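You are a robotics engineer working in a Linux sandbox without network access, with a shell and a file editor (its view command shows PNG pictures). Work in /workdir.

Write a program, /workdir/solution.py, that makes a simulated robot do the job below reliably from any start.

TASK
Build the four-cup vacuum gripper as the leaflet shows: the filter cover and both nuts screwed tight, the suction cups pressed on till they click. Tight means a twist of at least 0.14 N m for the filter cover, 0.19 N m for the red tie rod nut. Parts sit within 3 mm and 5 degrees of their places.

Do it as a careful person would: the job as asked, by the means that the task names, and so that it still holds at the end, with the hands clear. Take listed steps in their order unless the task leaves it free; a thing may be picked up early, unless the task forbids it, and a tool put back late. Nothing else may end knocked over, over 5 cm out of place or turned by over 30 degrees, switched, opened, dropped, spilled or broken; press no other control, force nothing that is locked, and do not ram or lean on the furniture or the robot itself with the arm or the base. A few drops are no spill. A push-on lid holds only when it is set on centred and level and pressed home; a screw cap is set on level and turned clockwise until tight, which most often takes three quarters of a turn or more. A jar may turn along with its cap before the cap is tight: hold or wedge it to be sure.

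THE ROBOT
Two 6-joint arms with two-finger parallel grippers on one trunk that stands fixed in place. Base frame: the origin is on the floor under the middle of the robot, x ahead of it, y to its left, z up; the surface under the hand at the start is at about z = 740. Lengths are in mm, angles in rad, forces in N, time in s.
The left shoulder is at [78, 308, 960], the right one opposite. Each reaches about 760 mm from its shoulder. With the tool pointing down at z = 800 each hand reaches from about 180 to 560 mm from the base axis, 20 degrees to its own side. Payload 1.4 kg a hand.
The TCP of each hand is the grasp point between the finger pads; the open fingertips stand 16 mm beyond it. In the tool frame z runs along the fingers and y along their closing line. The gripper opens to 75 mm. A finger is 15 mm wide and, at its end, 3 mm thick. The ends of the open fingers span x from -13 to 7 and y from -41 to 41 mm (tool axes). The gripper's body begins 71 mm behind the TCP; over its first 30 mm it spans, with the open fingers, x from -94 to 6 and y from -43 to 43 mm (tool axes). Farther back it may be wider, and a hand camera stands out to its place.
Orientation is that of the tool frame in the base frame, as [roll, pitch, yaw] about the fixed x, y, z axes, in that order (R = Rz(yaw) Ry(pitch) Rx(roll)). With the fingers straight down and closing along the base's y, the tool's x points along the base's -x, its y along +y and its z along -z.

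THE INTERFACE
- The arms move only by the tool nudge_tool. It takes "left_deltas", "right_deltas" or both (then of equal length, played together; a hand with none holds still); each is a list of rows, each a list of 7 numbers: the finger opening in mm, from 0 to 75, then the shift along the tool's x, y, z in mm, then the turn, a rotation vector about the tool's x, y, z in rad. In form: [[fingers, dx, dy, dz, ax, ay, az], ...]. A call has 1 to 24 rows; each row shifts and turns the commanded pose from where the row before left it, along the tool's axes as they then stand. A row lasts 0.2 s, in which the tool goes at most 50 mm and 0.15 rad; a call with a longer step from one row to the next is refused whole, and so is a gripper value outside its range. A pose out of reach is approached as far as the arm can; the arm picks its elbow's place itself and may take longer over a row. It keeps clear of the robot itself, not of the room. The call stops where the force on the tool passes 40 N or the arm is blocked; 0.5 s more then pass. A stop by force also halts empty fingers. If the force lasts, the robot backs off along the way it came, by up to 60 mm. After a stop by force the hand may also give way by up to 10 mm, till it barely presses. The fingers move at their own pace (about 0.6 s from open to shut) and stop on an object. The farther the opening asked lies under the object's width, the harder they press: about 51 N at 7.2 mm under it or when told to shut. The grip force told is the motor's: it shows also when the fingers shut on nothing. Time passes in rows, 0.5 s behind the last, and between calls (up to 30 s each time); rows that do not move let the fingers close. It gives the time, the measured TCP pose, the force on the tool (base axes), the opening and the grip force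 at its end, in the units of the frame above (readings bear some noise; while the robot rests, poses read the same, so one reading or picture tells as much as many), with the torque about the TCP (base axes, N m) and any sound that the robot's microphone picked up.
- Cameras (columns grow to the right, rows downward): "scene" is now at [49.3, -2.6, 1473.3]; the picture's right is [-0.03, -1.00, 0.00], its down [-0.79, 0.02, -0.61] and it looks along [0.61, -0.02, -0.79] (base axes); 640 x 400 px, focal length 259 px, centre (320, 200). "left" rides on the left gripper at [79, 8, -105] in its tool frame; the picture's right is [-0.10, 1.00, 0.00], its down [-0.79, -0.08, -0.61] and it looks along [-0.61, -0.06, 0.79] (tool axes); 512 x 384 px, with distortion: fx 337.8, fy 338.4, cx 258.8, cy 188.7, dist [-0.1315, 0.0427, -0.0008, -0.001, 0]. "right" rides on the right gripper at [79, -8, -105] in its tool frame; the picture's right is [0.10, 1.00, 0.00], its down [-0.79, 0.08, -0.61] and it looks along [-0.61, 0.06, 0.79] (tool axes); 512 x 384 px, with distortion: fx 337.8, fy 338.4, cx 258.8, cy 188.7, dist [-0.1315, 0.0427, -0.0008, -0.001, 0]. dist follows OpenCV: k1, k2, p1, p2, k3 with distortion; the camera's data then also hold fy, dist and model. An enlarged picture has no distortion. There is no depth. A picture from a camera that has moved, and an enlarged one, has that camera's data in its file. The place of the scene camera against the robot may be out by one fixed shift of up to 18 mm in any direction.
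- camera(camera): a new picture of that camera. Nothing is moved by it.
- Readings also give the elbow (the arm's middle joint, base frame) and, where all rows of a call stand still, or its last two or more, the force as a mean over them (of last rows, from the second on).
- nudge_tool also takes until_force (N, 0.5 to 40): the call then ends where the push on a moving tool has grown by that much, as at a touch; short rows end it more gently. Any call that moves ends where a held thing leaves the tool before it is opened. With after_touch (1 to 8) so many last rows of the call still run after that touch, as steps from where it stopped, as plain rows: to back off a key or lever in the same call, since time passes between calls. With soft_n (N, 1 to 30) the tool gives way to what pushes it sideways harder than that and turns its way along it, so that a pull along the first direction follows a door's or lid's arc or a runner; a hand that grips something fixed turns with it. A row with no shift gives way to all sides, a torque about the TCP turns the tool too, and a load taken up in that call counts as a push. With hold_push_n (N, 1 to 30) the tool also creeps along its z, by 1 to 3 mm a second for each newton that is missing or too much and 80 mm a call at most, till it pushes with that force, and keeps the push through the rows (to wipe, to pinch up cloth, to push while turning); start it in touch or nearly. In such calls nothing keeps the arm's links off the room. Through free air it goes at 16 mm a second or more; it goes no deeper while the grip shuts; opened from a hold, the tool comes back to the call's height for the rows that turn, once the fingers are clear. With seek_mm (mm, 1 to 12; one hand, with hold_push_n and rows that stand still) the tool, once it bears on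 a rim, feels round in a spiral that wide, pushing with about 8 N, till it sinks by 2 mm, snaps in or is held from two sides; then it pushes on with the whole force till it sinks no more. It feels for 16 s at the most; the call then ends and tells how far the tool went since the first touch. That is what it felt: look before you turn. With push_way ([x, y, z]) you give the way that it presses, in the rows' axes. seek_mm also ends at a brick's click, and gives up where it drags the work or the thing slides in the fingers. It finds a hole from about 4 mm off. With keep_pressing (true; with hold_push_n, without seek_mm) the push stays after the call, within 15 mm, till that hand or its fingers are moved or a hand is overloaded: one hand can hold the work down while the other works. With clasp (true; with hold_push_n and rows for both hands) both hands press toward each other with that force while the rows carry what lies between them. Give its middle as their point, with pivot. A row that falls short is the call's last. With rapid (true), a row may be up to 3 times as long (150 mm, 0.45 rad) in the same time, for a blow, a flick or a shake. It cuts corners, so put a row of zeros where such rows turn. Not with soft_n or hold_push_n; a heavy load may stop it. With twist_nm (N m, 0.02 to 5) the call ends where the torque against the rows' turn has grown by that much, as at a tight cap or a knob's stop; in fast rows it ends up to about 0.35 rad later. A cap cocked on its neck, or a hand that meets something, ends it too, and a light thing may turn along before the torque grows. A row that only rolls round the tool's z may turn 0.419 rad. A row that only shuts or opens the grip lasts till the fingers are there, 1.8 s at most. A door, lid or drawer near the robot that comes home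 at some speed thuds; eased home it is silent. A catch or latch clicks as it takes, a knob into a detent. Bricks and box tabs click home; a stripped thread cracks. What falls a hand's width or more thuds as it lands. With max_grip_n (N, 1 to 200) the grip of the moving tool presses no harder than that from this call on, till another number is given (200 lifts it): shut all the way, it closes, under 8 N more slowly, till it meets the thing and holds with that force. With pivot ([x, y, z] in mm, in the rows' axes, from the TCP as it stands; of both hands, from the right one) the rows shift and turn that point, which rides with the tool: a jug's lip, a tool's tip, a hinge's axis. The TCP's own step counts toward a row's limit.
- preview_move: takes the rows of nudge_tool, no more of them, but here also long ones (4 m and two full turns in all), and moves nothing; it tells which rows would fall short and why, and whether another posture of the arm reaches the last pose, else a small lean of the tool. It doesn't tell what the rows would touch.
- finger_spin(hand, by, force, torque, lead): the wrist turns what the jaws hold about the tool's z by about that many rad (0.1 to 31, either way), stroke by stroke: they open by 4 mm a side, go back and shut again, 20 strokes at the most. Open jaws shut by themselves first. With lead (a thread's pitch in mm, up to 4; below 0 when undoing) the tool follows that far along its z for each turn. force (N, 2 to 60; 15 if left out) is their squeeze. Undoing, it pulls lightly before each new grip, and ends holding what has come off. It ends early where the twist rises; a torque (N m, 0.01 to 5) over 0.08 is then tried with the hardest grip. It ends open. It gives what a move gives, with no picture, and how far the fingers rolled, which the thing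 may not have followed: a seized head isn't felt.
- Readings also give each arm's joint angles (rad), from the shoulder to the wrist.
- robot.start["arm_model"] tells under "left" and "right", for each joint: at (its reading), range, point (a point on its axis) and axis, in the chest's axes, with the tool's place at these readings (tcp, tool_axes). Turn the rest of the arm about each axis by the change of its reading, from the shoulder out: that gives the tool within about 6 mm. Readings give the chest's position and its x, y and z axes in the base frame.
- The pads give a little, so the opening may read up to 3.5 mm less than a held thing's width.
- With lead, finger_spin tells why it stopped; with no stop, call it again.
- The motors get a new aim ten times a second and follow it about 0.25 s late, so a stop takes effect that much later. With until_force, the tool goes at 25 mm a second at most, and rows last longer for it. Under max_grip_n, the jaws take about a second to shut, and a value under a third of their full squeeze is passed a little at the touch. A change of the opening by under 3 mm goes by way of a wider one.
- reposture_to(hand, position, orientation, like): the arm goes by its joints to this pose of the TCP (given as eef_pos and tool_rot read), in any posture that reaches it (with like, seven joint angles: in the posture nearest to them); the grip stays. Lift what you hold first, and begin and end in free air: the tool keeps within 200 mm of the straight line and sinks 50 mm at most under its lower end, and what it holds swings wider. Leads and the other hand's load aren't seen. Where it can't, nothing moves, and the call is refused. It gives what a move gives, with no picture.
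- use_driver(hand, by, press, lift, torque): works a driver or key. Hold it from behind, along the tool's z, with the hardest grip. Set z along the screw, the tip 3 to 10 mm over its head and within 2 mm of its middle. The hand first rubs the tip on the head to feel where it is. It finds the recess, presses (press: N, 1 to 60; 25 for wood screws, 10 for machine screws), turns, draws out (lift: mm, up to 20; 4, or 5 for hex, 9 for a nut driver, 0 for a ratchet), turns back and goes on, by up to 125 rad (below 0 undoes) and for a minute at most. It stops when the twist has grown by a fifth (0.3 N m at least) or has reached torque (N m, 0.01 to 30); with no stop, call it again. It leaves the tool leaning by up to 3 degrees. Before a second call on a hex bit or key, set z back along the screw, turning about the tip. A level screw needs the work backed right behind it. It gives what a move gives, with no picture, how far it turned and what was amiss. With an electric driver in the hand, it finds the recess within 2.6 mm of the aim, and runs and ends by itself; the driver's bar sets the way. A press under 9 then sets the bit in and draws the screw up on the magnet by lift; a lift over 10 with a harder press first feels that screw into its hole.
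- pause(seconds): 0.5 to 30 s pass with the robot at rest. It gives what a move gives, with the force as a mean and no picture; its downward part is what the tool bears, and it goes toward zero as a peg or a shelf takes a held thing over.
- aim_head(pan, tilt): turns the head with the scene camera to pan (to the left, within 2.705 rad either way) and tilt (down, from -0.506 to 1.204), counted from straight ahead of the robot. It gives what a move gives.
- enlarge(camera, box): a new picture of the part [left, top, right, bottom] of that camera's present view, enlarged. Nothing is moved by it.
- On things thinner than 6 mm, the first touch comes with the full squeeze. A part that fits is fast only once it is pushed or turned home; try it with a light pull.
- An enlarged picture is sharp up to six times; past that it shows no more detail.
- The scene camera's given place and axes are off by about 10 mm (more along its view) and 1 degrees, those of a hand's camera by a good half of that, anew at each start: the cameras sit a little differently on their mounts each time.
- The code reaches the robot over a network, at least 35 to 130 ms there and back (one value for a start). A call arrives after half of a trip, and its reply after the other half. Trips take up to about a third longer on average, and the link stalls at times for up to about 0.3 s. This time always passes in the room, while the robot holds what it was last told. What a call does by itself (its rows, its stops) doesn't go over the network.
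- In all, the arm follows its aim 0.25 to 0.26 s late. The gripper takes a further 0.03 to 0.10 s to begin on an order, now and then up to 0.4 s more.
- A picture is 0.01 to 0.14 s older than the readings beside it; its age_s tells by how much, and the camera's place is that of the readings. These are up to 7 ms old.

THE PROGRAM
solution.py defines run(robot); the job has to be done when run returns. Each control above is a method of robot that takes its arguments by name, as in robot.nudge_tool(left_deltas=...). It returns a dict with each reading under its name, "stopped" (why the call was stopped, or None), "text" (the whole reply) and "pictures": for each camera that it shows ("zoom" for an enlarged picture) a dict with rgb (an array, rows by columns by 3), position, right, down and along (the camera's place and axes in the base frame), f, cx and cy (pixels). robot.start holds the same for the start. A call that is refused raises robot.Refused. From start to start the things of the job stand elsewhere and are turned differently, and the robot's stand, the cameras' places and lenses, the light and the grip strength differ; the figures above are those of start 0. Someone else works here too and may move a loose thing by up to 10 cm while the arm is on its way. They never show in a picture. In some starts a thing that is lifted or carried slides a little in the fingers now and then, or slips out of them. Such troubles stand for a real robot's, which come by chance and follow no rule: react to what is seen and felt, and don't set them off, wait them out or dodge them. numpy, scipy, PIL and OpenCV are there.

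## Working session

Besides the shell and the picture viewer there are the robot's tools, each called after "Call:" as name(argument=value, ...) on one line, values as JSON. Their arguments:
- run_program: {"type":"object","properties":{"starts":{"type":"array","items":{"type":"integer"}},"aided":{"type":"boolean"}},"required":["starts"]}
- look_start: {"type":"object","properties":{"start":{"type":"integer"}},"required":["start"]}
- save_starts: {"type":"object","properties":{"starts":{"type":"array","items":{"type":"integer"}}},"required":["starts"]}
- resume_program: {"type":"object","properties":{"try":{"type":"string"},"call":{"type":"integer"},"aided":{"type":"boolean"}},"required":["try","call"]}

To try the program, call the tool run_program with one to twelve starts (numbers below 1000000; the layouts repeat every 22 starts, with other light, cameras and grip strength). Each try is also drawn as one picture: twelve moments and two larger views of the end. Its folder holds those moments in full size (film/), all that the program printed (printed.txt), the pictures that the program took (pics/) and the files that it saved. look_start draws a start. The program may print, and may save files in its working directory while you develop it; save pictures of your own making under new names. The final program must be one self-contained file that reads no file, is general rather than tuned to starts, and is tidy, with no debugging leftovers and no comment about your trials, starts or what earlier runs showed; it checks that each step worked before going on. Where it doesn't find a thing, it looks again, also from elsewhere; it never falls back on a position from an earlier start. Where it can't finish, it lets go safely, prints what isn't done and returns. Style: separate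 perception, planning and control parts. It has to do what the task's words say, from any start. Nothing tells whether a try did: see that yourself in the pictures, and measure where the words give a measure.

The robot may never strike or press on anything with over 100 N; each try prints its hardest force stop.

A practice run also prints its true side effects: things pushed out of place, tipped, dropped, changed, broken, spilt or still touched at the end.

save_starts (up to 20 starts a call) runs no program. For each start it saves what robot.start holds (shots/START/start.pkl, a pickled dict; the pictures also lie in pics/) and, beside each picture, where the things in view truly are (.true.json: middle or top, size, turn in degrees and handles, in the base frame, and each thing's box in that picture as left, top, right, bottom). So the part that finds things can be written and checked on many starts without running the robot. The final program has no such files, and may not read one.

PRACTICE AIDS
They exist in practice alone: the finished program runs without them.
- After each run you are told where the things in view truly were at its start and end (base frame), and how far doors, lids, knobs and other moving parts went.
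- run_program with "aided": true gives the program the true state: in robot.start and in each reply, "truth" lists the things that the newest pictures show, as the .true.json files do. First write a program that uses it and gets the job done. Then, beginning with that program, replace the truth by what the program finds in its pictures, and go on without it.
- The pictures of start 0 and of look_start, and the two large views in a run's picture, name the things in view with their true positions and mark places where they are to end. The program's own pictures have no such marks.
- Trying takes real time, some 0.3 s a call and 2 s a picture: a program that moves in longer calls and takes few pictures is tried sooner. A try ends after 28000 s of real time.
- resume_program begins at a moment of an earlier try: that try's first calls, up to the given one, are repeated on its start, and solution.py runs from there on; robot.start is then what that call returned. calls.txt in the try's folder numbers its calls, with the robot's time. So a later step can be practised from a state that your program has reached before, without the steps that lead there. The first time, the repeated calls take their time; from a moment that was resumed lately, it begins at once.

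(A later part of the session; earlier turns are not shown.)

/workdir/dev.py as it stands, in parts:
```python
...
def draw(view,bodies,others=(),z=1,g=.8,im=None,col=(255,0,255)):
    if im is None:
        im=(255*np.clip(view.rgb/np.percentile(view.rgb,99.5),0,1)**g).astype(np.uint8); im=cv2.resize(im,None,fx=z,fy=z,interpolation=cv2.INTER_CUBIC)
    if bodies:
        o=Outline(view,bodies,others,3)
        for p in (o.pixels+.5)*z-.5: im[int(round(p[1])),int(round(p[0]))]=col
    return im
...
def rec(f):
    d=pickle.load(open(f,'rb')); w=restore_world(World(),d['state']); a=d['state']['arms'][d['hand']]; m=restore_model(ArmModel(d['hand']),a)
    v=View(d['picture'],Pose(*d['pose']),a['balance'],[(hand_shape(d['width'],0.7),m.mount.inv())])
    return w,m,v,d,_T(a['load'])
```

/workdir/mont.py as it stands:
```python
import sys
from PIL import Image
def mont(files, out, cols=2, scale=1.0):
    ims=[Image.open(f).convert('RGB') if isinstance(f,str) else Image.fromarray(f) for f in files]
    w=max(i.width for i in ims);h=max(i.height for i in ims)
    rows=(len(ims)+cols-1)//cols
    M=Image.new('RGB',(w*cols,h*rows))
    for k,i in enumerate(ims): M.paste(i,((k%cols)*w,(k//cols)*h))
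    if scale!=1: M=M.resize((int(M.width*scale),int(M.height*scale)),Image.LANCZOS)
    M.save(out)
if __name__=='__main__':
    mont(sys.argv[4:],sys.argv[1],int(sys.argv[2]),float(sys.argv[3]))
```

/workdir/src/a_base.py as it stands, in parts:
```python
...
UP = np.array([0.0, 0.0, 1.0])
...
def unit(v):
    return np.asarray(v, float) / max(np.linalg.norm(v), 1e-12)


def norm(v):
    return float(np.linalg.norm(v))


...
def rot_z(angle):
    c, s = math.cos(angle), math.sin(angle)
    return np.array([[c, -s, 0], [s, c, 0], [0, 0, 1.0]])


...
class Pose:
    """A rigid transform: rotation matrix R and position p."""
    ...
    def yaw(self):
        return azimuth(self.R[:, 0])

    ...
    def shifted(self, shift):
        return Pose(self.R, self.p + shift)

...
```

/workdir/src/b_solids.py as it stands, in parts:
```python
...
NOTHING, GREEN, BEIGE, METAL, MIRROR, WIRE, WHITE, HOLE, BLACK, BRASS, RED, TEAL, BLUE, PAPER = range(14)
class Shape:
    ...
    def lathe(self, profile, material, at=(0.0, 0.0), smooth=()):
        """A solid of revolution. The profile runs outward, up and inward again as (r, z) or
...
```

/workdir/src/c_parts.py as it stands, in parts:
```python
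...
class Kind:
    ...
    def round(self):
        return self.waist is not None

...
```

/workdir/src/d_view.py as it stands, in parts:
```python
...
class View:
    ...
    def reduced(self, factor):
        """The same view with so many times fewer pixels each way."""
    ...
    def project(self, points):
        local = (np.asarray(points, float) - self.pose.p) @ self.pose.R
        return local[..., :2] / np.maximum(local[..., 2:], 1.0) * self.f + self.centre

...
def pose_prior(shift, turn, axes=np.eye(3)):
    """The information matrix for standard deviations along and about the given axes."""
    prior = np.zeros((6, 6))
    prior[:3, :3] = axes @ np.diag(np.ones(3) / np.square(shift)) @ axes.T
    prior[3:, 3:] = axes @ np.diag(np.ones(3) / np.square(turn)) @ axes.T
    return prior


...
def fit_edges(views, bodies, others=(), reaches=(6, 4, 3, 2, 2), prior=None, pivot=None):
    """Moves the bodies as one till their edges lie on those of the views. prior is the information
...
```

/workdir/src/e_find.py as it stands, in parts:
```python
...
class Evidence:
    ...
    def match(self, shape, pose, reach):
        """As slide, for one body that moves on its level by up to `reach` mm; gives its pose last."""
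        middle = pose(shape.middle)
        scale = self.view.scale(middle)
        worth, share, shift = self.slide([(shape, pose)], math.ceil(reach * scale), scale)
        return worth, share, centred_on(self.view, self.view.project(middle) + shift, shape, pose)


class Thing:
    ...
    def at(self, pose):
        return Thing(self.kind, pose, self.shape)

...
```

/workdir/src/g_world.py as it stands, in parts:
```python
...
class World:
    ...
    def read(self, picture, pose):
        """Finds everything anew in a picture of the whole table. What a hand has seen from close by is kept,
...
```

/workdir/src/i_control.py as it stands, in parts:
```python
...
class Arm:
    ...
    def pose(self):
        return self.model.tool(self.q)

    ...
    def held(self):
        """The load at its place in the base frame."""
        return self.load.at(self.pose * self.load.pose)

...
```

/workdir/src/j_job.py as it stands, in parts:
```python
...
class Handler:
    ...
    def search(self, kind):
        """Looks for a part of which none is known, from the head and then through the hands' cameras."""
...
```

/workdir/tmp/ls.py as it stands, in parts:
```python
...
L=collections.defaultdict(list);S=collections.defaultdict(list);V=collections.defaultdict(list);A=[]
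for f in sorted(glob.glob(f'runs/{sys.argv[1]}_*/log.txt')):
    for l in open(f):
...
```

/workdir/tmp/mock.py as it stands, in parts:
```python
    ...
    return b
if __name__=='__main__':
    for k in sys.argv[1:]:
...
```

View /workdir/tmp/m.png

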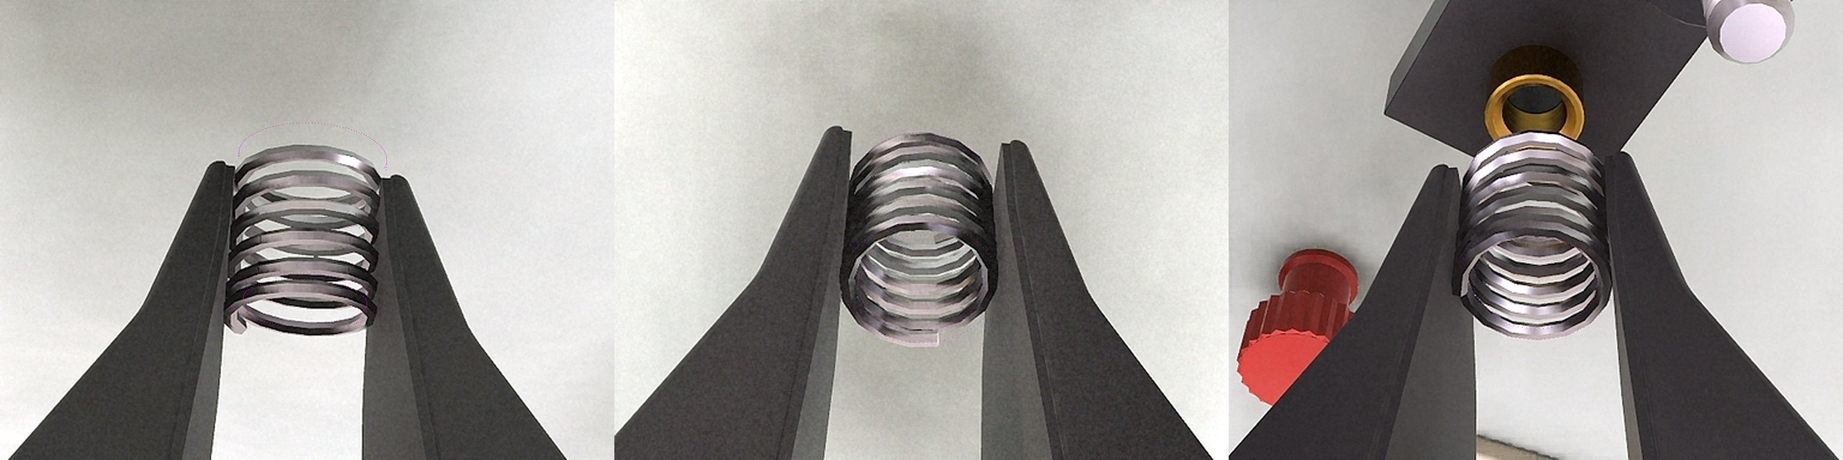

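```bash
cd /workdir; sed -n '/which, share = spread(2/,$p' src/b_solids.py | head -30; cat > tmp/hx.py <<'EOF'
from dev import *
import re
class Coil(Shape):
    def __init__(s,radius,wire,turns,z0,z1,hand=1):
        super().__init__()
        s.lathe([(radius-0.2,z0),(radius+0.2,z0),(radius+0.2,z1),(radius-0.2,z1),(radius-0.2,z0)],WIRE)
        s.par=radius,wire,turns,z0,z1,hand
    def edges(s,eye,spacing):
        radius,wire,turns,z0,z1,hand=s.par
        t=np.linspace(0,1,int(2*math.pi*radius*turns/spacing)); a=hand*2*math.pi*turns*t
        c=np.c_[radius*np.cos(a),radius*np.sin(a),z0+(z1-z0)*t]; tg=np.gradient(c,axis=0); tg/=np.linalg.norm(tg,axis=1,keepdims=True)
        n=np.cross(tg,c-eye); n*=wire/np.linalg.norm(n,axis=1,keepdims=True)
        return np.r_[c+n,c-n],np.r_[tg,tg]
def cases(run):
    for f in sorted(glob.glob(f'runs/{run}_*/v*_load.pkl')):
        n=int(f[-13:-9]); L=open(os.path.dirname(f)+'/log.txt').read()
        m=re.search(rf'\[{n} \d+s\] load .* (1[67]\.\d) TRUE\[([^\]]*)\] tilt(\d+) yaw(\S+)',L)
        if m and 16.8<float(m[1])<17.6: yield f,np.array(m[2].split(),float),float(m[4]),int(m[3])
def fit(view,tool,pose,shape,others,phases=8,xs=(-1.5,0,1.5),shift=(1.0,0.3,0.6)):
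    best=[]
    for k in range(phases):
      for x in xs:
        p=(pose*Pose(rot_z(2*math.pi*k/phases))).shifted(x*tool.R[:,0])
        prior=pose_prior(shift,(0.01,0.02,0.01),tool.R); prior[3:,3:]=pose_prior(1,(0.015,0.015,0.3),p.R)[3:,3:]
        ft=fit_edges([view],[(shape,p)],others,(6,4,3,2),prior)
        best.append((ft.support,ft.motion*p))
    return max(best,key=lambda t:t[0])
if __name__=='__main__':
    C=list(cases('022'))[::12]; print(len(C))
    R=[rec(c[0]) for c in C]
    for par in [(7.85,.9,5,.9,19.1,1),(7.85,.9,5,.9,19.1,-1),(7.85,.9,5.25,.9,19.1,1),(7.85,.9,4.75,.9,19.1,1),(7.85,.9,5.5,.9,19.1,1)]:
        t0=time.time(); s=Coil(*par); out=[]
        for w,m,v,d,load in R:
            tool=m.tool(d['q']); out.append(fit(v,tool,tool*load.pose,s,[],6,(-1,1))[0])
        print(par,np.array(out),np.mean(out).round(3),round(time.time()-t0))
EOF
./py tmp/hx.py
```

```text
            which, share = spread(2 * math.pi * rings[:, 2] / spacing, 10)
            (cx, cy, r, z), c, s = rings[which].T, np.cos(2 * math.pi * share), np.sin(2 * math.pi * share)
            points.append(np.c_[cx + r * c, cy + r * s, z])
            tangents.append(np.c_[-s, c, 0 * c])
        return np.concatenate(points), np.concatenate(tangents)


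def spread(amounts, least):
    """For each curve so many evenly spread samples: the curve's index and the share along it."""
    counts = np.maximum(np.round(amounts).astype(int), least)
    which = np.repeat(np.arange(len(counts)), counts)
    return which, (np.arange(len(which)) - np.repeat(np.cumsum(counts) - counts, counts) + 0.5) / counts[which]


def cast_all(bodies, eye, rays):
    """The first hit of each ray among (shape, pose) pairs: distance, material, index of the body."""
    depth, material, owner = np.full(len(rays), np.inf), np.zeros(len(rays), int), np.full(len(rays), -1)
    for k, (shape, pose) in enumerate(bodies):
        d, m = shape.cast(pose.R.T @ (eye - pose.p), rays @ pose.R)
        nearer = d < depth
        depth[nearer], material[nearer], owner[nearer] = d[nearer], m[nearer], k
    return depth, material, owner
7
(7.85, 0.9, 5, 0.9, 19.1, 1) [0.64 0.63 0.53 0.48 0.55 0.58 0.63] 0.578 2
(7.85, 0.9, 5, 0.9, 19.1, -1) [0.62 0.58 0.53 0.46 0.53 0.53 0.6 ] 0.549 2
(7.85, 0.9, 5.25, 0.9, 19.1, 1) [0.63 0.63 0.52 0.6  0.73 0.6  0.59] 0.616 2
(7.85, 0.9, 4.75, 0.9, 19.1, 1) [0.6  0.61 0.56 0.47 0.54 0.56 0.61] 0.565 2
(7.85, 0.9, 5.5, 0.9, 19.1, 1) [0.64 0.64 0.56 0.51 0.58 0.6  0.58] 0.585 2
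```

```bash
cd /workdir; cat > tmp/hx2.py <<'EOF'
from tmp.hx import *
C=list(cases('022'))[::8]; R=[rec(c[0]) for c in C]
def ev(par):
    s=Coil(*par); out=[]
    for w,m,v,d,load in R:
        tool=m.tool(d['q']); out.append(fit(v,tool,tool*load.pose,s,[],8,(-1.5,0,1.5),(1,.3,1.0)))
    return out
for par in [(7.85,.9,n,z,20-z,1) for n in (5,5.25,5.5) for z in (0.4,0.9,1.4)]+[(7.85,.8,5.25,.9,19.1,1),(8,.8,5.25,.9,19.1,1)]:
    o=ev(par); print(par,np.array([a for a,b in o]),np.mean([a for a,b in o]).round(3))
par=(7.85,.9,5.25,.9,19.1,1); o=ev(par); ims=[]
for (sup,p),(w,m,v,d,load) in zip(o,R):
    im=draw(v,[(Coil(*par),p)],z=2); c=(v.project(p((0,0,10)))*2).astype(int); ims.append(np.pad(im,((300,300),(300,300),(0,0)))[c[1]+80:c[1]+520,c[0]+110:c[0]+490])
cv2.imwrite('tmp/m.png',np.vstack([np.hstack(ims[:5]),np.hstack(ims[5:10])])[...,::-1])
EOF
./py tmp/hx2.py
```

```text
(7.85, 0.9, 5, 0.4, 19.6, 1) [0.57 0.63 0.58 0.57 0.46 0.63 0.57 0.58 0.48 0.59 0.63] 0.572
(7.85, 0.9, 5, 0.9, 19.1, 1) [0.64 0.69 0.68 0.54 0.49 0.68 0.6  0.6  0.42 0.63 0.66] 0.603
(7.85, 0.9, 5, 1.4, 18.6, 1) [0.62 0.6  0.64 0.57 0.49 0.69 0.74 0.63 0.43 0.62 0.64] 0.607
(7.85, 0.9, 5.25, 0.4, 19.6, 1) [0.62 0.68 0.65 0.56 0.5  0.67 0.56 0.59 0.41 0.63 0.65] 0.594
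(7.85, 0.9, 5.25, 0.9, 19.1, 1) [0.61 0.61 0.67 0.57 0.49 0.68 0.76 0.64 0.42 0.63 0.64] 0.609
(7.85, 0.9, 5.25, 1.4, 18.6, 1) [0.63 0.52 0.5  0.56 0.44 0.68 0.56 0.62 0.42 0.61 0.61] 0.56
(7.85, 0.9, 5.5, 0.4, 19.6, 1) [0.61 0.63 0.69 0.58 0.47 0.67 0.75 0.62 0.39 0.64 0.62] 0.606
(7.85, 0.9, 5.5, 0.9, 19.1, 1) [0.64 0.53 0.53 0.54 0.46 0.68 0.58 0.61 0.4  0.63 0.62] 0.564
(7.85, 0.9, 5.5, 1.4, 18.6, 1) [0.64 0.48 0.5  0.56 0.43 0.64 0.58 0.59 0.48 0.64 0.63] 0.561
(7.85, 0.8, 5.25, 0.9, 19.1, 1) [0.64 0.66 0.66 0.59 0.53 0.67 0.69 0.64 0.44 0.6  0.63] 0.613
(8, 0.8, 5.25, 0.9, 19.1, 1) [0.68 0.69 0.67 0.61 0.53 0.67 0.7  0.63 0.41 0.63 0.65] 0.623
```

View /workdir/tmp/m.png

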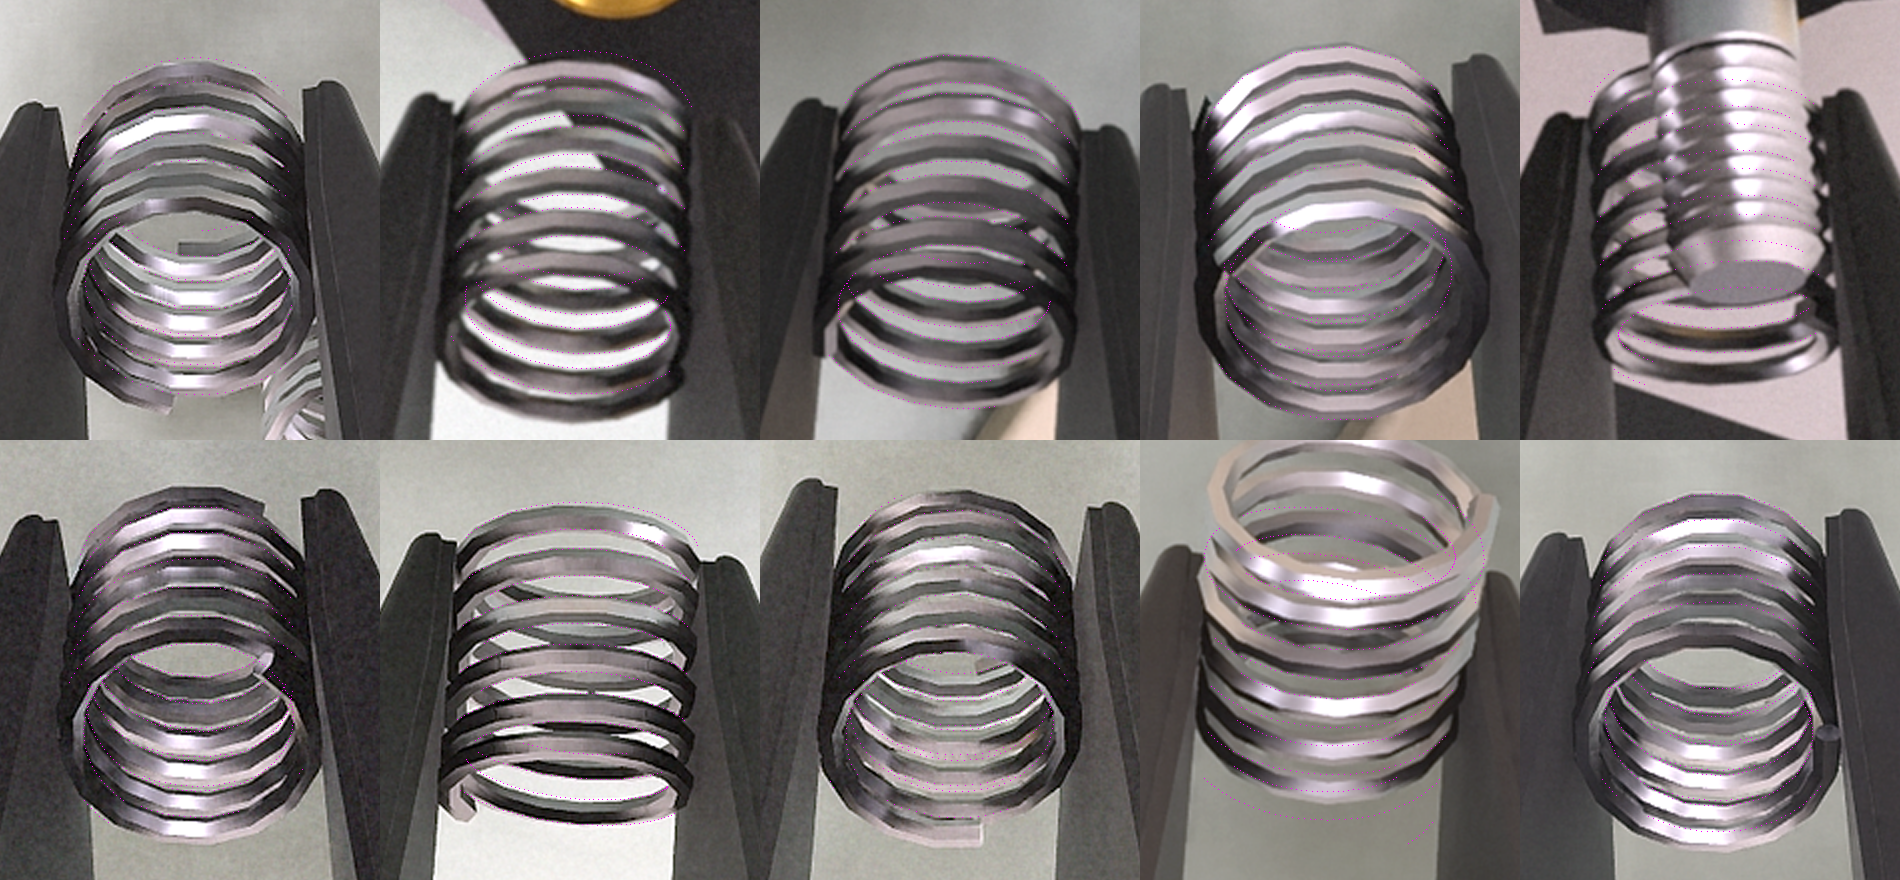

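```bash
cd /workdir; cat > tmp/hx3.py <<'EOF'
from dev import *
import re
def coil_pose(view, held, tool):
    view = view.reduced(2)
    scale = view.scale(held.middle)
    grey = cv2.GaussianBlur(np.log(view.rgb[..., 1] + 6), (0, 0), 0.8)
    busy = (np.hypot(*np.gradient(grey)) * scale > T).astype(np.uint8)
    size = 2 * round(K * scale) + 1
    busy = cv2.morphologyEx(busy, cv2.MORPH_CLOSE, cv2.getStructuringElement(cv2.MORPH_ELLIPSE, (size, size)))
    corners = np.concatenate(held.shape.pieces)
    def overlap(pose):
        mask = np.zeros_like(busy)
        cv2.fillConvexPoly(mask, cv2.convexHull(np.round(16 * view.project(pose(corners))).astype(np.int32)), 1, shift=4)
        return busy[mask > 0].mean()
    xs = np.arange(-7, 7.1, 0.25)
    o = np.array([overlap(held.pose.shifted(x * tool.R[:, 0])) for x in xs])
    good = xs[o > o.max() - 0.015]
    return good.mean(), o.max(), np.ptp(good), busy
rows=[]
for d in sorted(glob.glob('runs/022_*')):
    L=open(d+'/log.txt').read().split('\n'); kind=None
    for l in L:
        m=re.search(r'PLAN (\D+) \[',l)
        if m: kind=m[1]; first=None; ref=None; done=False; sl=l.split(' sl')[1].split()[0]
        if kind!='spring' or done: continue
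        t=re.search(r'TRUE\[([^\]]*)\]',l); n=re.match(r'\[(\d+)',l)
        if ' assembly ' in l and t: ref=np.array(t[1].split(),float)
        if ' load ' in l and t:
            if first is None: first=int(n[1]); dl=np.array(re.search(r'load \S+ \[([^\]]*)\]',l)[1].split(),float)
            elif ref is not None: rows.append((d,first,int(n[1]),np.array(t[1].split(),float)-ref,dl,sl)); done=True
data=[]
for d,a,b,err,dl,sl in rows:
    w,m,v,D,load=rec(f'{d}/v{a:04d}_load.pkl'); w2,m2,v2,D2,load2=rec(f'{d}/v{b:04d}_load.pkl')
    t2=m2.tool(D2['q']); true=t2(load2.middle)+err
    data.append((v,m.tool(D['q']),load.at(load.pose.shifted(-dl*(1,0,1))),t2,true,err,sl,load))
for T,K in ((0.15,1.2),(0.25,1.2),(0.4,1.2),(0.25,0.8),(0.25,1.8)):
    out=[]
    for v,t,load,t2,true,err,sl,l1 in data:
        x,o,p,busy=coil_pose(v,load.at(t*load.pose),t); ax=unit(t2.R[:,0]*(1,1,0))
        out.append((err@ax,(true-t2(load.middle))@ax,(true-t2(l1.middle))@ax,(true-t2(load.middle+(x,0,0)))@ax,o,p,err@np.cross(UP,ax),(true-t2(load.middle))[2]))
    out=np.array(out); print(T,K,'mean',out.mean(0),'sd',out.std(0))
print(len(out)); print(out.T[[0,1,3,6]].round(1)); print([d[6] for d in data])
EOF
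./py tmp/hx3.py
```

```text
0.15 1.2 mean [0.23 0.15 0.2  0.77 0.99 2.11 0.14 0.3 ] sd [1.21 1.09 1.   1.14 0.01 1.29 0.89 1.38]
0.25 1.2 mean [0.23 0.15 0.2  0.78 0.98 1.83 0.14 0.3 ] sd [1.21 1.09 1.   1.03 0.02 0.56 0.89 1.38]
0.4 1.2 mean [0.23 0.15 0.2  0.79 0.93 1.85 0.14 0.3 ] sd [1.21 1.09 1.   1.04 0.05 0.34 0.89 1.38]
0.25 0.8 mean [0.23 0.15 0.2  0.76 0.97 1.74 0.14 0.3 ] sd [1.21 1.09 1.   1.01 0.03 0.44 0.89 1.38]
0.25 1.8 mean [0.23 0.15 0.2  0.94 0.99 2.16 0.14 0.3 ] sd [1.21 1.09 1.   1.14 0.01 1.44 0.89 1.38]
33
[[-2.4 -0.4  0.9  1.7 -0.9  1.6 -0.7  1.6 -0.1  2.5  1.  -0.3 -0.4  1.6 -0.2 -0.5 -0.4  2.6 -1.2 -0.5  0.1 -0.4  0.2 -1.4  0.6  1.   2.5 -0.8 -1.2  1.3  0.3 -0.7  1. ]
 [-1.7 -0.2  0.2  0.7 -1.3  1.1  0.3  2.   0.4 -0.   1.  -0.7 -0.6  1.5 -1.2  3.7 -0.6 -0.2 -0.8 -0.6  0.1 -0.4 -0.9 -0.6 -0.3  0.5  2.2 -0.6  0.3  0.8 -0.4  0.3  1.2]
 [-1.3  0.6  1.3  2.3  0.4  4.3 -0.2  2.   0.9  1.3  1.4  0.4  0.4  2.4  0.4  1.3 -0.2  2.8  1.8 -0.1  1.1 -0.1  0.1  0.8  0.4  1.   2.4  0.2 -1.   2.3  0.5 -0.2  1.3]
 [-0.1  0.1 -1.5 -0.7 -0.1  0.7  0.3  1.5 -0.8 -0.4 -0.4 -0.7  0.3  0.9  0.6  0.5 -0.8 -0.1  2.5  1.4 -0.5  0.3  1.2 -0.8  0.5 -0.3  0.2 -1.   2.2 -0.  -0.5  0.5 -0.1]]
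['0', '0', '6', '0', '12', '18', '0', '-6', '18', '6', '0', '0', '0', '0', '0', '30', '0', '18', '30', '0', '-6', '0', '30', '30', '0', '0', '0', '24', '0', '0', '0', '6', '0']
```

```bash
cd /workdir; wc -l src/*.py; cat src/a_base.py src/b_solids.py
```

```text
   186 src/a_base.py
   176 src/b_solids.py
   182 src/c_parts.py
   215 src/d_view.py
   387 src/e_find.py
   116 src/f_calibrate.py
   174 src/g_world.py
   406 src/h_plan.py
   189 src/i_control.py
   243 src/j_job.py
   286 src/k_build.py
  2560 total
"""Builds the four-cup vacuum gripper of the leaflet with two arms and three cameras."""
import collections
import functools
import itertools
import math

import cv2
import numpy as np
from scipy.optimize import least_squares
from scipy.spatial import ConvexHull
from scipy.spatial.distance import cdist
from scipy.spatial.transform import Rotation

# ======================================================================================
# Geometry helpers
# ======================================================================================

UP = np.array([0.0, 0.0, 1.0])
RAD = math.pi / 180


def vec(*values):
    return np.array(values, float)


def unit(v):
    return np.asarray(v, float) / max(np.linalg.norm(v), 1e-12)


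def norm(v):
    return float(np.linalg.norm(v))


def wrap(angle):
    return (angle + math.pi) % (2 * math.pi) - math.pi


def rot(rotvec):
    return cv2.Rodrigues(np.asarray(rotvec, float).reshape(3, 1))[0]


def rotvec(matrix):
    return Rotation.from_matrix(matrix).as_rotvec()


def rot_z(angle):
    c, s = math.cos(angle), math.sin(angle)
    return np.array([[c, -s, 0], [s, c, 0], [0, 0, 1.0]])


def rot_y(angle):
    c, s = math.cos(angle), math.sin(angle)
    return np.array([[c, 0, s], [0, 1.0, 0], [-s, 0, c]])


def rot_x(angle):
    c, s = math.cos(angle), math.sin(angle)
    return np.array([[1.0, 0, 0], [0, c, -s], [0, s, c]])


def angle_between(a, b):
    return math.atan2(norm(np.cross(a, b)), float(np.dot(a, b)))


def turn_onto(a, b):
    """The smallest rotation that takes direction a to direction b."""
    axis = np.cross(a, b)
    if norm(axis) < 1e-9:
        axis = np.cross(a, vec(1, 0.01, 0.02))
    return rot(unit(axis) * angle_between(a, b))


def heading(angle):
    return vec(math.cos(angle), math.sin(angle), 0)


def azimuth(v):
    return math.atan2(v[1], v[0])


class Pose:
    """A rigid transform: rotation matrix R and position p."""

    def __init__(self, R=None, p=None):
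        self.R = np.eye(3) if R is None else np.array(R, float)
        self.p = np.zeros(3) if p is None else np.array(p, float)

    def __mul__(self, other):
        return Pose(self.R @ other.R, self.R @ other.p + self.p)

    def __call__(self, points):
        return np.asarray(points, float) @ self.R.T + self.p

    @property
    def axis(self):
        return self.R[:, 2]

    @property
    def yaw(self):
        return azimuth(self.R[:, 0])

    def inv(self):
        return Pose(self.R.T, -self.R.T @ self.p)

    def shifted(self, shift):
        return Pose(self.R, self.p + shift)

    def nudged(self, twist):
        """Shifted by twist[:3] and turned about its own origin by twist[3:], in the outer axes."""
        return Pose(rot(twist[3:]) @ self.R, self.p + twist[:3])

    def turned_about(self, R, point):
        return Pose(R @ self.R, R @ (self.p - point) + point)

    def twist_to(self, other):
        return np.r_[other.p - self.p, rotvec(other.R @ self.R.T)]


def tool_axes(direction, lean):
    """Tool orientation with a level closing line: the fingers point down, leaning by `lean`
    toward the azimuth `direction`, and the camera sits on the side opposite to `direction`."""
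    return rot_z(direction) @ rot_y(-lean) @ np.diag([-1.0, 1.0, -1.0])


# ======================================================================================
# Arm kinematics
# ======================================================================================

SIDE = {'left': 1.0, 'right': -1.0}
SHOULDER_X, SHOULDER_Y, SHOULDER_Z, SHOULDER_OUT = 60.0, 300.0, 960.0, 20.0
UPPER_ARM, FOREARM, WRIST_DROP = 264.0, (245.0, 60.0), 74.0
TOOL_OFFSET, TOOL_LENGTH = 44.0, 166.3
JOINT_LOW = vec(-1.3, -1.2, 0.33, -1.535, 0.2, -2.059)
JOINT_HIGH = vec(1.7, 2.0, 2.9, 1.535, 2.94, 2.059)
JOINT_STIFFNESS = vec(80, 80, 80, 10, 10, 10)


def shoulder(hand):
    return vec(SHOULDER_X, SIDE[hand] * SHOULDER_Y, SHOULDER_Z)


def arm_frames(hand, q):
    """The frames behind the six joints, and the tool pose last."""
    s = SIDE[hand]
    steps = [Pose(rot_z(-s * q[0]), shoulder(hand)),
             Pose(rot_y(q[1]), (SHOULDER_OUT, 0, 0)),
             Pose(rot_y(q[2] - math.pi / 2), (0, 0, UPPER_ARM)),
             Pose(rot_y(q[3] - math.pi / 2), (FOREARM[0], 0, FOREARM[1])),
             Pose(rot_x(s * (q[4] - math.pi / 2)), (0, 0, -WRIST_DROP)),
             Pose(rot_z(s * q[5])),
             Pose(np.diag([-1.0, 1.0, -1.0]), (-TOOL_OFFSET, 0, -TOOL_LENGTH))]
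    return list(itertools.accumulate(steps, lambda a, b: a * b))


def tool_pose(hand, q):
    return arm_frames(hand, q)[-1]


def joints_for(hand, R, p):
    """Elbow-up joint angles for one tool pose or a stack of them, whatever their limits; NaN where the arm is too short."""
    s = SIDE[hand]
    wrist = R @ (-TOOL_OFFSET, 0, -TOOL_LENGTH) + p - shoulder(hand)
    swing = np.arctan2(wrist[..., 1], wrist[..., 0])
    cos, sin = np.cos(swing)[..., None], np.sin(swing)[..., None]
    ahead, aside = cos * R[..., 0, :] + sin * R[..., 1, :], cos * R[..., 1, :] - sin * R[..., 0, :]
    pitch = np.arctan2(-ahead[..., 2], -R[..., 2, 2])
    side_tilt, roll = np.arcsin(np.clip(aside[..., 2], -1, 1)), np.arctan2(-aside[..., 0], aside[..., 1])
    x = np.hypot(wrist[..., 0], wrist[..., 1]) - SHOULDER_OUT + WRIST_DROP * np.sin(pitch)
    z = wrist[..., 2] + WRIST_DROP * np.cos(pitch)
    span, forearm = np.hypot(x, z), math.hypot(*FOREARM)
    span = np.where((span > 100) & (span < UPPER_ARM + forearm), span, np.nan)
    upper = np.arctan2(x, z) - np.arccos((UPPER_ARM ** 2 + span ** 2 - forearm ** 2) / (2 * UPPER_ARM * span))
    lower = math.atan2(FOREARM[1], FOREARM[0]) - np.arctan2(z - UPPER_ARM * np.cos(upper), x - UPPER_ARM * np.sin(upper))
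    return np.stack([-s * swing, upper, lower - upper + math.pi / 2, wrap(pitch - lower + math.pi / 2),
                     s * side_tilt + math.pi / 2, s * roll], axis=-1)


def joint_slack(q):
    """How far the joint that is nearest to a limit is from it; negative beyond the limits or out of reach."""
    return np.nan_to_num(np.minimum(q - JOINT_LOW, JOINT_HIGH - q).min(-1), nan=-1.0)


def giving(hand, q, force):
    """How far the soft joints give way under a force at the TCP."""
    jacobian = np.array([tool_pose(hand, q + 1e-3 * step).p - tool_pose(hand, q).p for step in np.eye(6)])
    return jacobian @ force / JOINT_STIFFNESS


# ======================================================================================
# Solid models: what the parts look like from a given eye point
# ======================================================================================

NOTHING, GREEN, BEIGE, METAL, MIRROR, WIRE, WHITE, HOLE, BLACK, BRASS, RED, TEAL, BLUE, PAPER = range(14)


class Shape:
    """A rigid solid made of upright cones and convex blocks, with the edges a camera can see."""

    def __init__(self):
        self.cones, self.blocks, self.rings, self.lines = [], [], [], []
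        self._tables = None

    def lathe(self, profile, material, at=(0.0, 0.0), smooth=()):
        """A solid of revolution. The profile runs outward, up and inward again as (r, z) or
        (r, z, material of the stretch that ends there); corners listed in smooth show no ring."""
        for k, (a, b) in enumerate(zip(profile, profile[1:])):
            self.cones.append((*at, a[0], a[1], b[0], b[1], b[2] if len(b) > 2 else material))
        for k, corner in enumerate(profile):
            if corner[0] > 0 and k not in smooth:
                self.rings.append((*at, corner[0], corner[1]))
        return self

    def block(self, corners, material):
        hull = ConvexHull(np.array(corners, float))
        self.blocks.append((np.unique(hull.equations.round(6), axis=0), material, hull.points[hull.vertices]))
        return self

    def prism(self, outline, z0, z1, material, sharp=True):
        self.block([(x, y, z) for x, y in outline for z in (z0, z1)], material)
        for a, b in zip(outline, outline[1:] + outline[:1]):
            self.lines += [((*a, z), (*b, z)) for z in (z0, z1)]
            if sharp:
                self.lines.append(((*a, z0), (*a, z1)))
        return self

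    def box(self, length, width, z0, z1, material):
        x, y = length / 2, width / 2
        return self.prism([(-x, -y), (x, -y), (x, y), (-x, y)], z0, z1, material)

    def bore(self, x, radius, z, material=HOLE):
        """A hole in a flat top, seen as a dark disc."""
        return self.lathe([(radius, z + 0.02), (0, z + 0.02)], material, (x, 0.0))

    def join(self, other, shift):
        x, y, z = shift
        self.cones += [tuple(np.add(cone, (x, y, 0, z, 0, z, 0))) for cone in other.cones]
        self.rings += [tuple(np.add(ring, (x, y, 0, z))) for ring in other.rings]
        self.lines += [np.add(line, shift) for line in other.lines]
        for _, material, corners in other.blocks:
            self.block(corners + shift, material)
        return self

    @property
    def tables(self):
        if self._tables is None:
            cones = np.array(self.cones, float).reshape(-1, 7)
            points = [b[2] for b in self.blocks] + [np.array(l, float) for l in self.lines]
            for sx, sy in ((1, 0), (-1, 0), (0, 1), (0, -1)):
                for r, z in ((2, 3), (4, 5)):
                    points.append(np.c_[cones[:, 0] + sx * cones[:, r], cones[:, 1] + sy * cones[:, r], cones[:, z]])
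            points = np.concatenate(points)
            middle = (points.min(0) + points.max(0)) / 2
            self._tables = cones, middle, np.linalg.norm(points - middle, axis=1).max() * 1.05 + 1, points
        return self._tables

    @property
    def middle(self):
        return self.tables[1]

    @property
    def radius(self):
        return self.tables[2]

    @property
    def extremes(self):
        return self.tables[3]

    def box_corners(self):
        return np.array(list(itertools.product(*zip(self.extremes.min(0), self.extremes.max(0)))))

    def pieces(self):
        """The corners of convex pieces that together cover the solid."""
        circle = np.array([heading(k * math.pi / 8) for k in range(16)])
        return [block[2] for block in self.blocks] + [
            np.r_[(x, y, z0) + r0 * circle, (x, y, z1) + r1 * circle] for x, y, r0, z0, r1, z1, _ in self.cones if z1 > z0]

    def cast(self, eye, rays):
        """Distance along each unit ray to the solid (inf where it misses) and the material hit."""
        cones, middle, radius, _ = self.tables
        depth, material = np.full(len(rays), np.inf), np.zeros(len(rays), int)
        ahead = rays @ (middle - eye)
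        near = np.flatnonzero((norm(middle - eye) ** 2 - ahead ** 2 < radius ** 2) & (ahead > -radius))
        if not len(near):
            return depth, material
        d = rays[near]
        hits, kinds = [], []
        with np.errstate(all='ignore'):
            if len(cones):
                cx, cy, r0, z0, r1, z1, kind = cones.T
                ox, oy, dx, dy, dz = eye[0] - cx, eye[1] - cy, d[:, :1], d[:, 1:2], d[:, 2:]
                flat = np.abs(z1 - z0) < 1e-6
                slope = (r1 - r0) / np.where(flat, 1, z1 - z0)
                r_eye = r0 + slope * (eye[2] - z0)
                a = dx * dx + dy * dy - (slope * dz) ** 2
                b = ox * dx + oy * dy - r_eye * slope * dz
                root = np.sqrt(b * b - a * (ox * ox + oy * oy - r_eye ** 2))
                best = np.full(a.shape, np.inf)
                for t in ((-b - root) / a, (-b + root) / a):
                    z = eye[2] + t * dz
                    best = np.where((t > 0) & ((z - z0) * (z - z1) <= 0) & (t < best), t, best)
                t = (z0 - eye[2]) / dz
                r = np.hypot(ox + t * dx, oy + t * dy)
                hits.append(np.where(flat, np.where((t > 0) & ((r - r0) * (r - r1) <= 0), t, np.inf), best))
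                kinds += list(kind.astype(int))
            for planes, kind, _ in self.blocks:
                rate = d @ planes[:, :3].T
                t = -(planes[:, :3] @ eye + planes[:, 3]) / np.where(rate == 0, 1e-12, rate)
                enter, leave = np.where(rate < 0, t, -np.inf).max(1), np.where(rate >= 0, t, np.inf).min(1)
                hits.append(np.where((enter < leave) & (enter > 0), enter, np.inf)[:, None])
                kinds.append(kind)
        hits = np.concatenate(hits, axis=1)
        first = hits.argmin(1)
        depth[near] = hits[np.arange(len(near)), first]
        material[near] = np.where(np.isfinite(depth[near]), np.array(kinds)[first], NOTHING)
        return depth, material

    def edges(self, eye, spacing):
        """Points about `spacing` apart on all creases and outlines, and their tangents."""
        lines = list(self.lines)
        for cx, cy, r0, z0, r1, z1, _ in self.cones:
            if z1 - z0 < 1.5:
                continue
            away = math.hypot(eye[0] - cx, eye[1] - cy)
            cosine = (r0 + (r1 - r0) / (z1 - z0) * (eye[2] - z0)) / max(away, 1e-6)
            if abs(cosine) < 1:
                for turn in (math.acos(cosine), -math.acos(cosine)):
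                    c, s, _ = heading(math.atan2(eye[1] - cy, eye[0] - cx) + turn)
                    lines.append(((cx + r0 * c, cy + r0 * s, z0), (cx + r1 * c, cy + r1 * s, z1)))
        points, tangents = [], []
        if lines:
            ends = np.array(lines, float)
            span = ends[:, 1] - ends[:, 0]
            length = np.linalg.norm(span, axis=1)
            which, share = spread(length / spacing, 1)
            points.append(ends[which, 0] + share[:, None] * span[which])
            tangents.append((span / length[:, None])[which])
        if self.rings:
            rings = np.array(self.rings, float)
            which, share = spread(2 * math.pi * rings[:, 2] / spacing, 10)
            (cx, cy, r, z), c, s = rings[which].T, np.cos(2 * math.pi * share), np.sin(2 * math.pi * share)
            points.append(np.c_[cx + r * c, cy + r * s, z])
            tangents.append(np.c_[-s, c, 0 * c])
        return np.concatenate(points), np.concatenate(tangents)


def spread(amounts, least):
    """For each curve so many evenly spread samples: the curve's index and the share along it."""
    counts = np.maximum(np.round(amounts).astype(int), least)
    which = np.repeat(np.arange(len(counts)), counts)
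    return which, (np.arange(len(which)) - np.repeat(np.cumsum(counts) - counts, counts) + 0.5) / counts[which]


def cast_all(bodies, eye, rays):
    """The first hit of each ray among (shape, pose) pairs: distance, material, index of the body."""
    depth, material, owner = np.full(len(rays), np.inf), np.zeros(len(rays), int), np.full(len(rays), -1)
    for k, (shape, pose) in enumerate(bodies):
        d, m = shape.cast(pose.R.T @ (eye - pose.p), rays @ pose.R)
        nearer = d < depth
        depth[nearer], material[nearer], owner[nearer] = d[nearer], m[nearer], k
    return depth, material, owner
```

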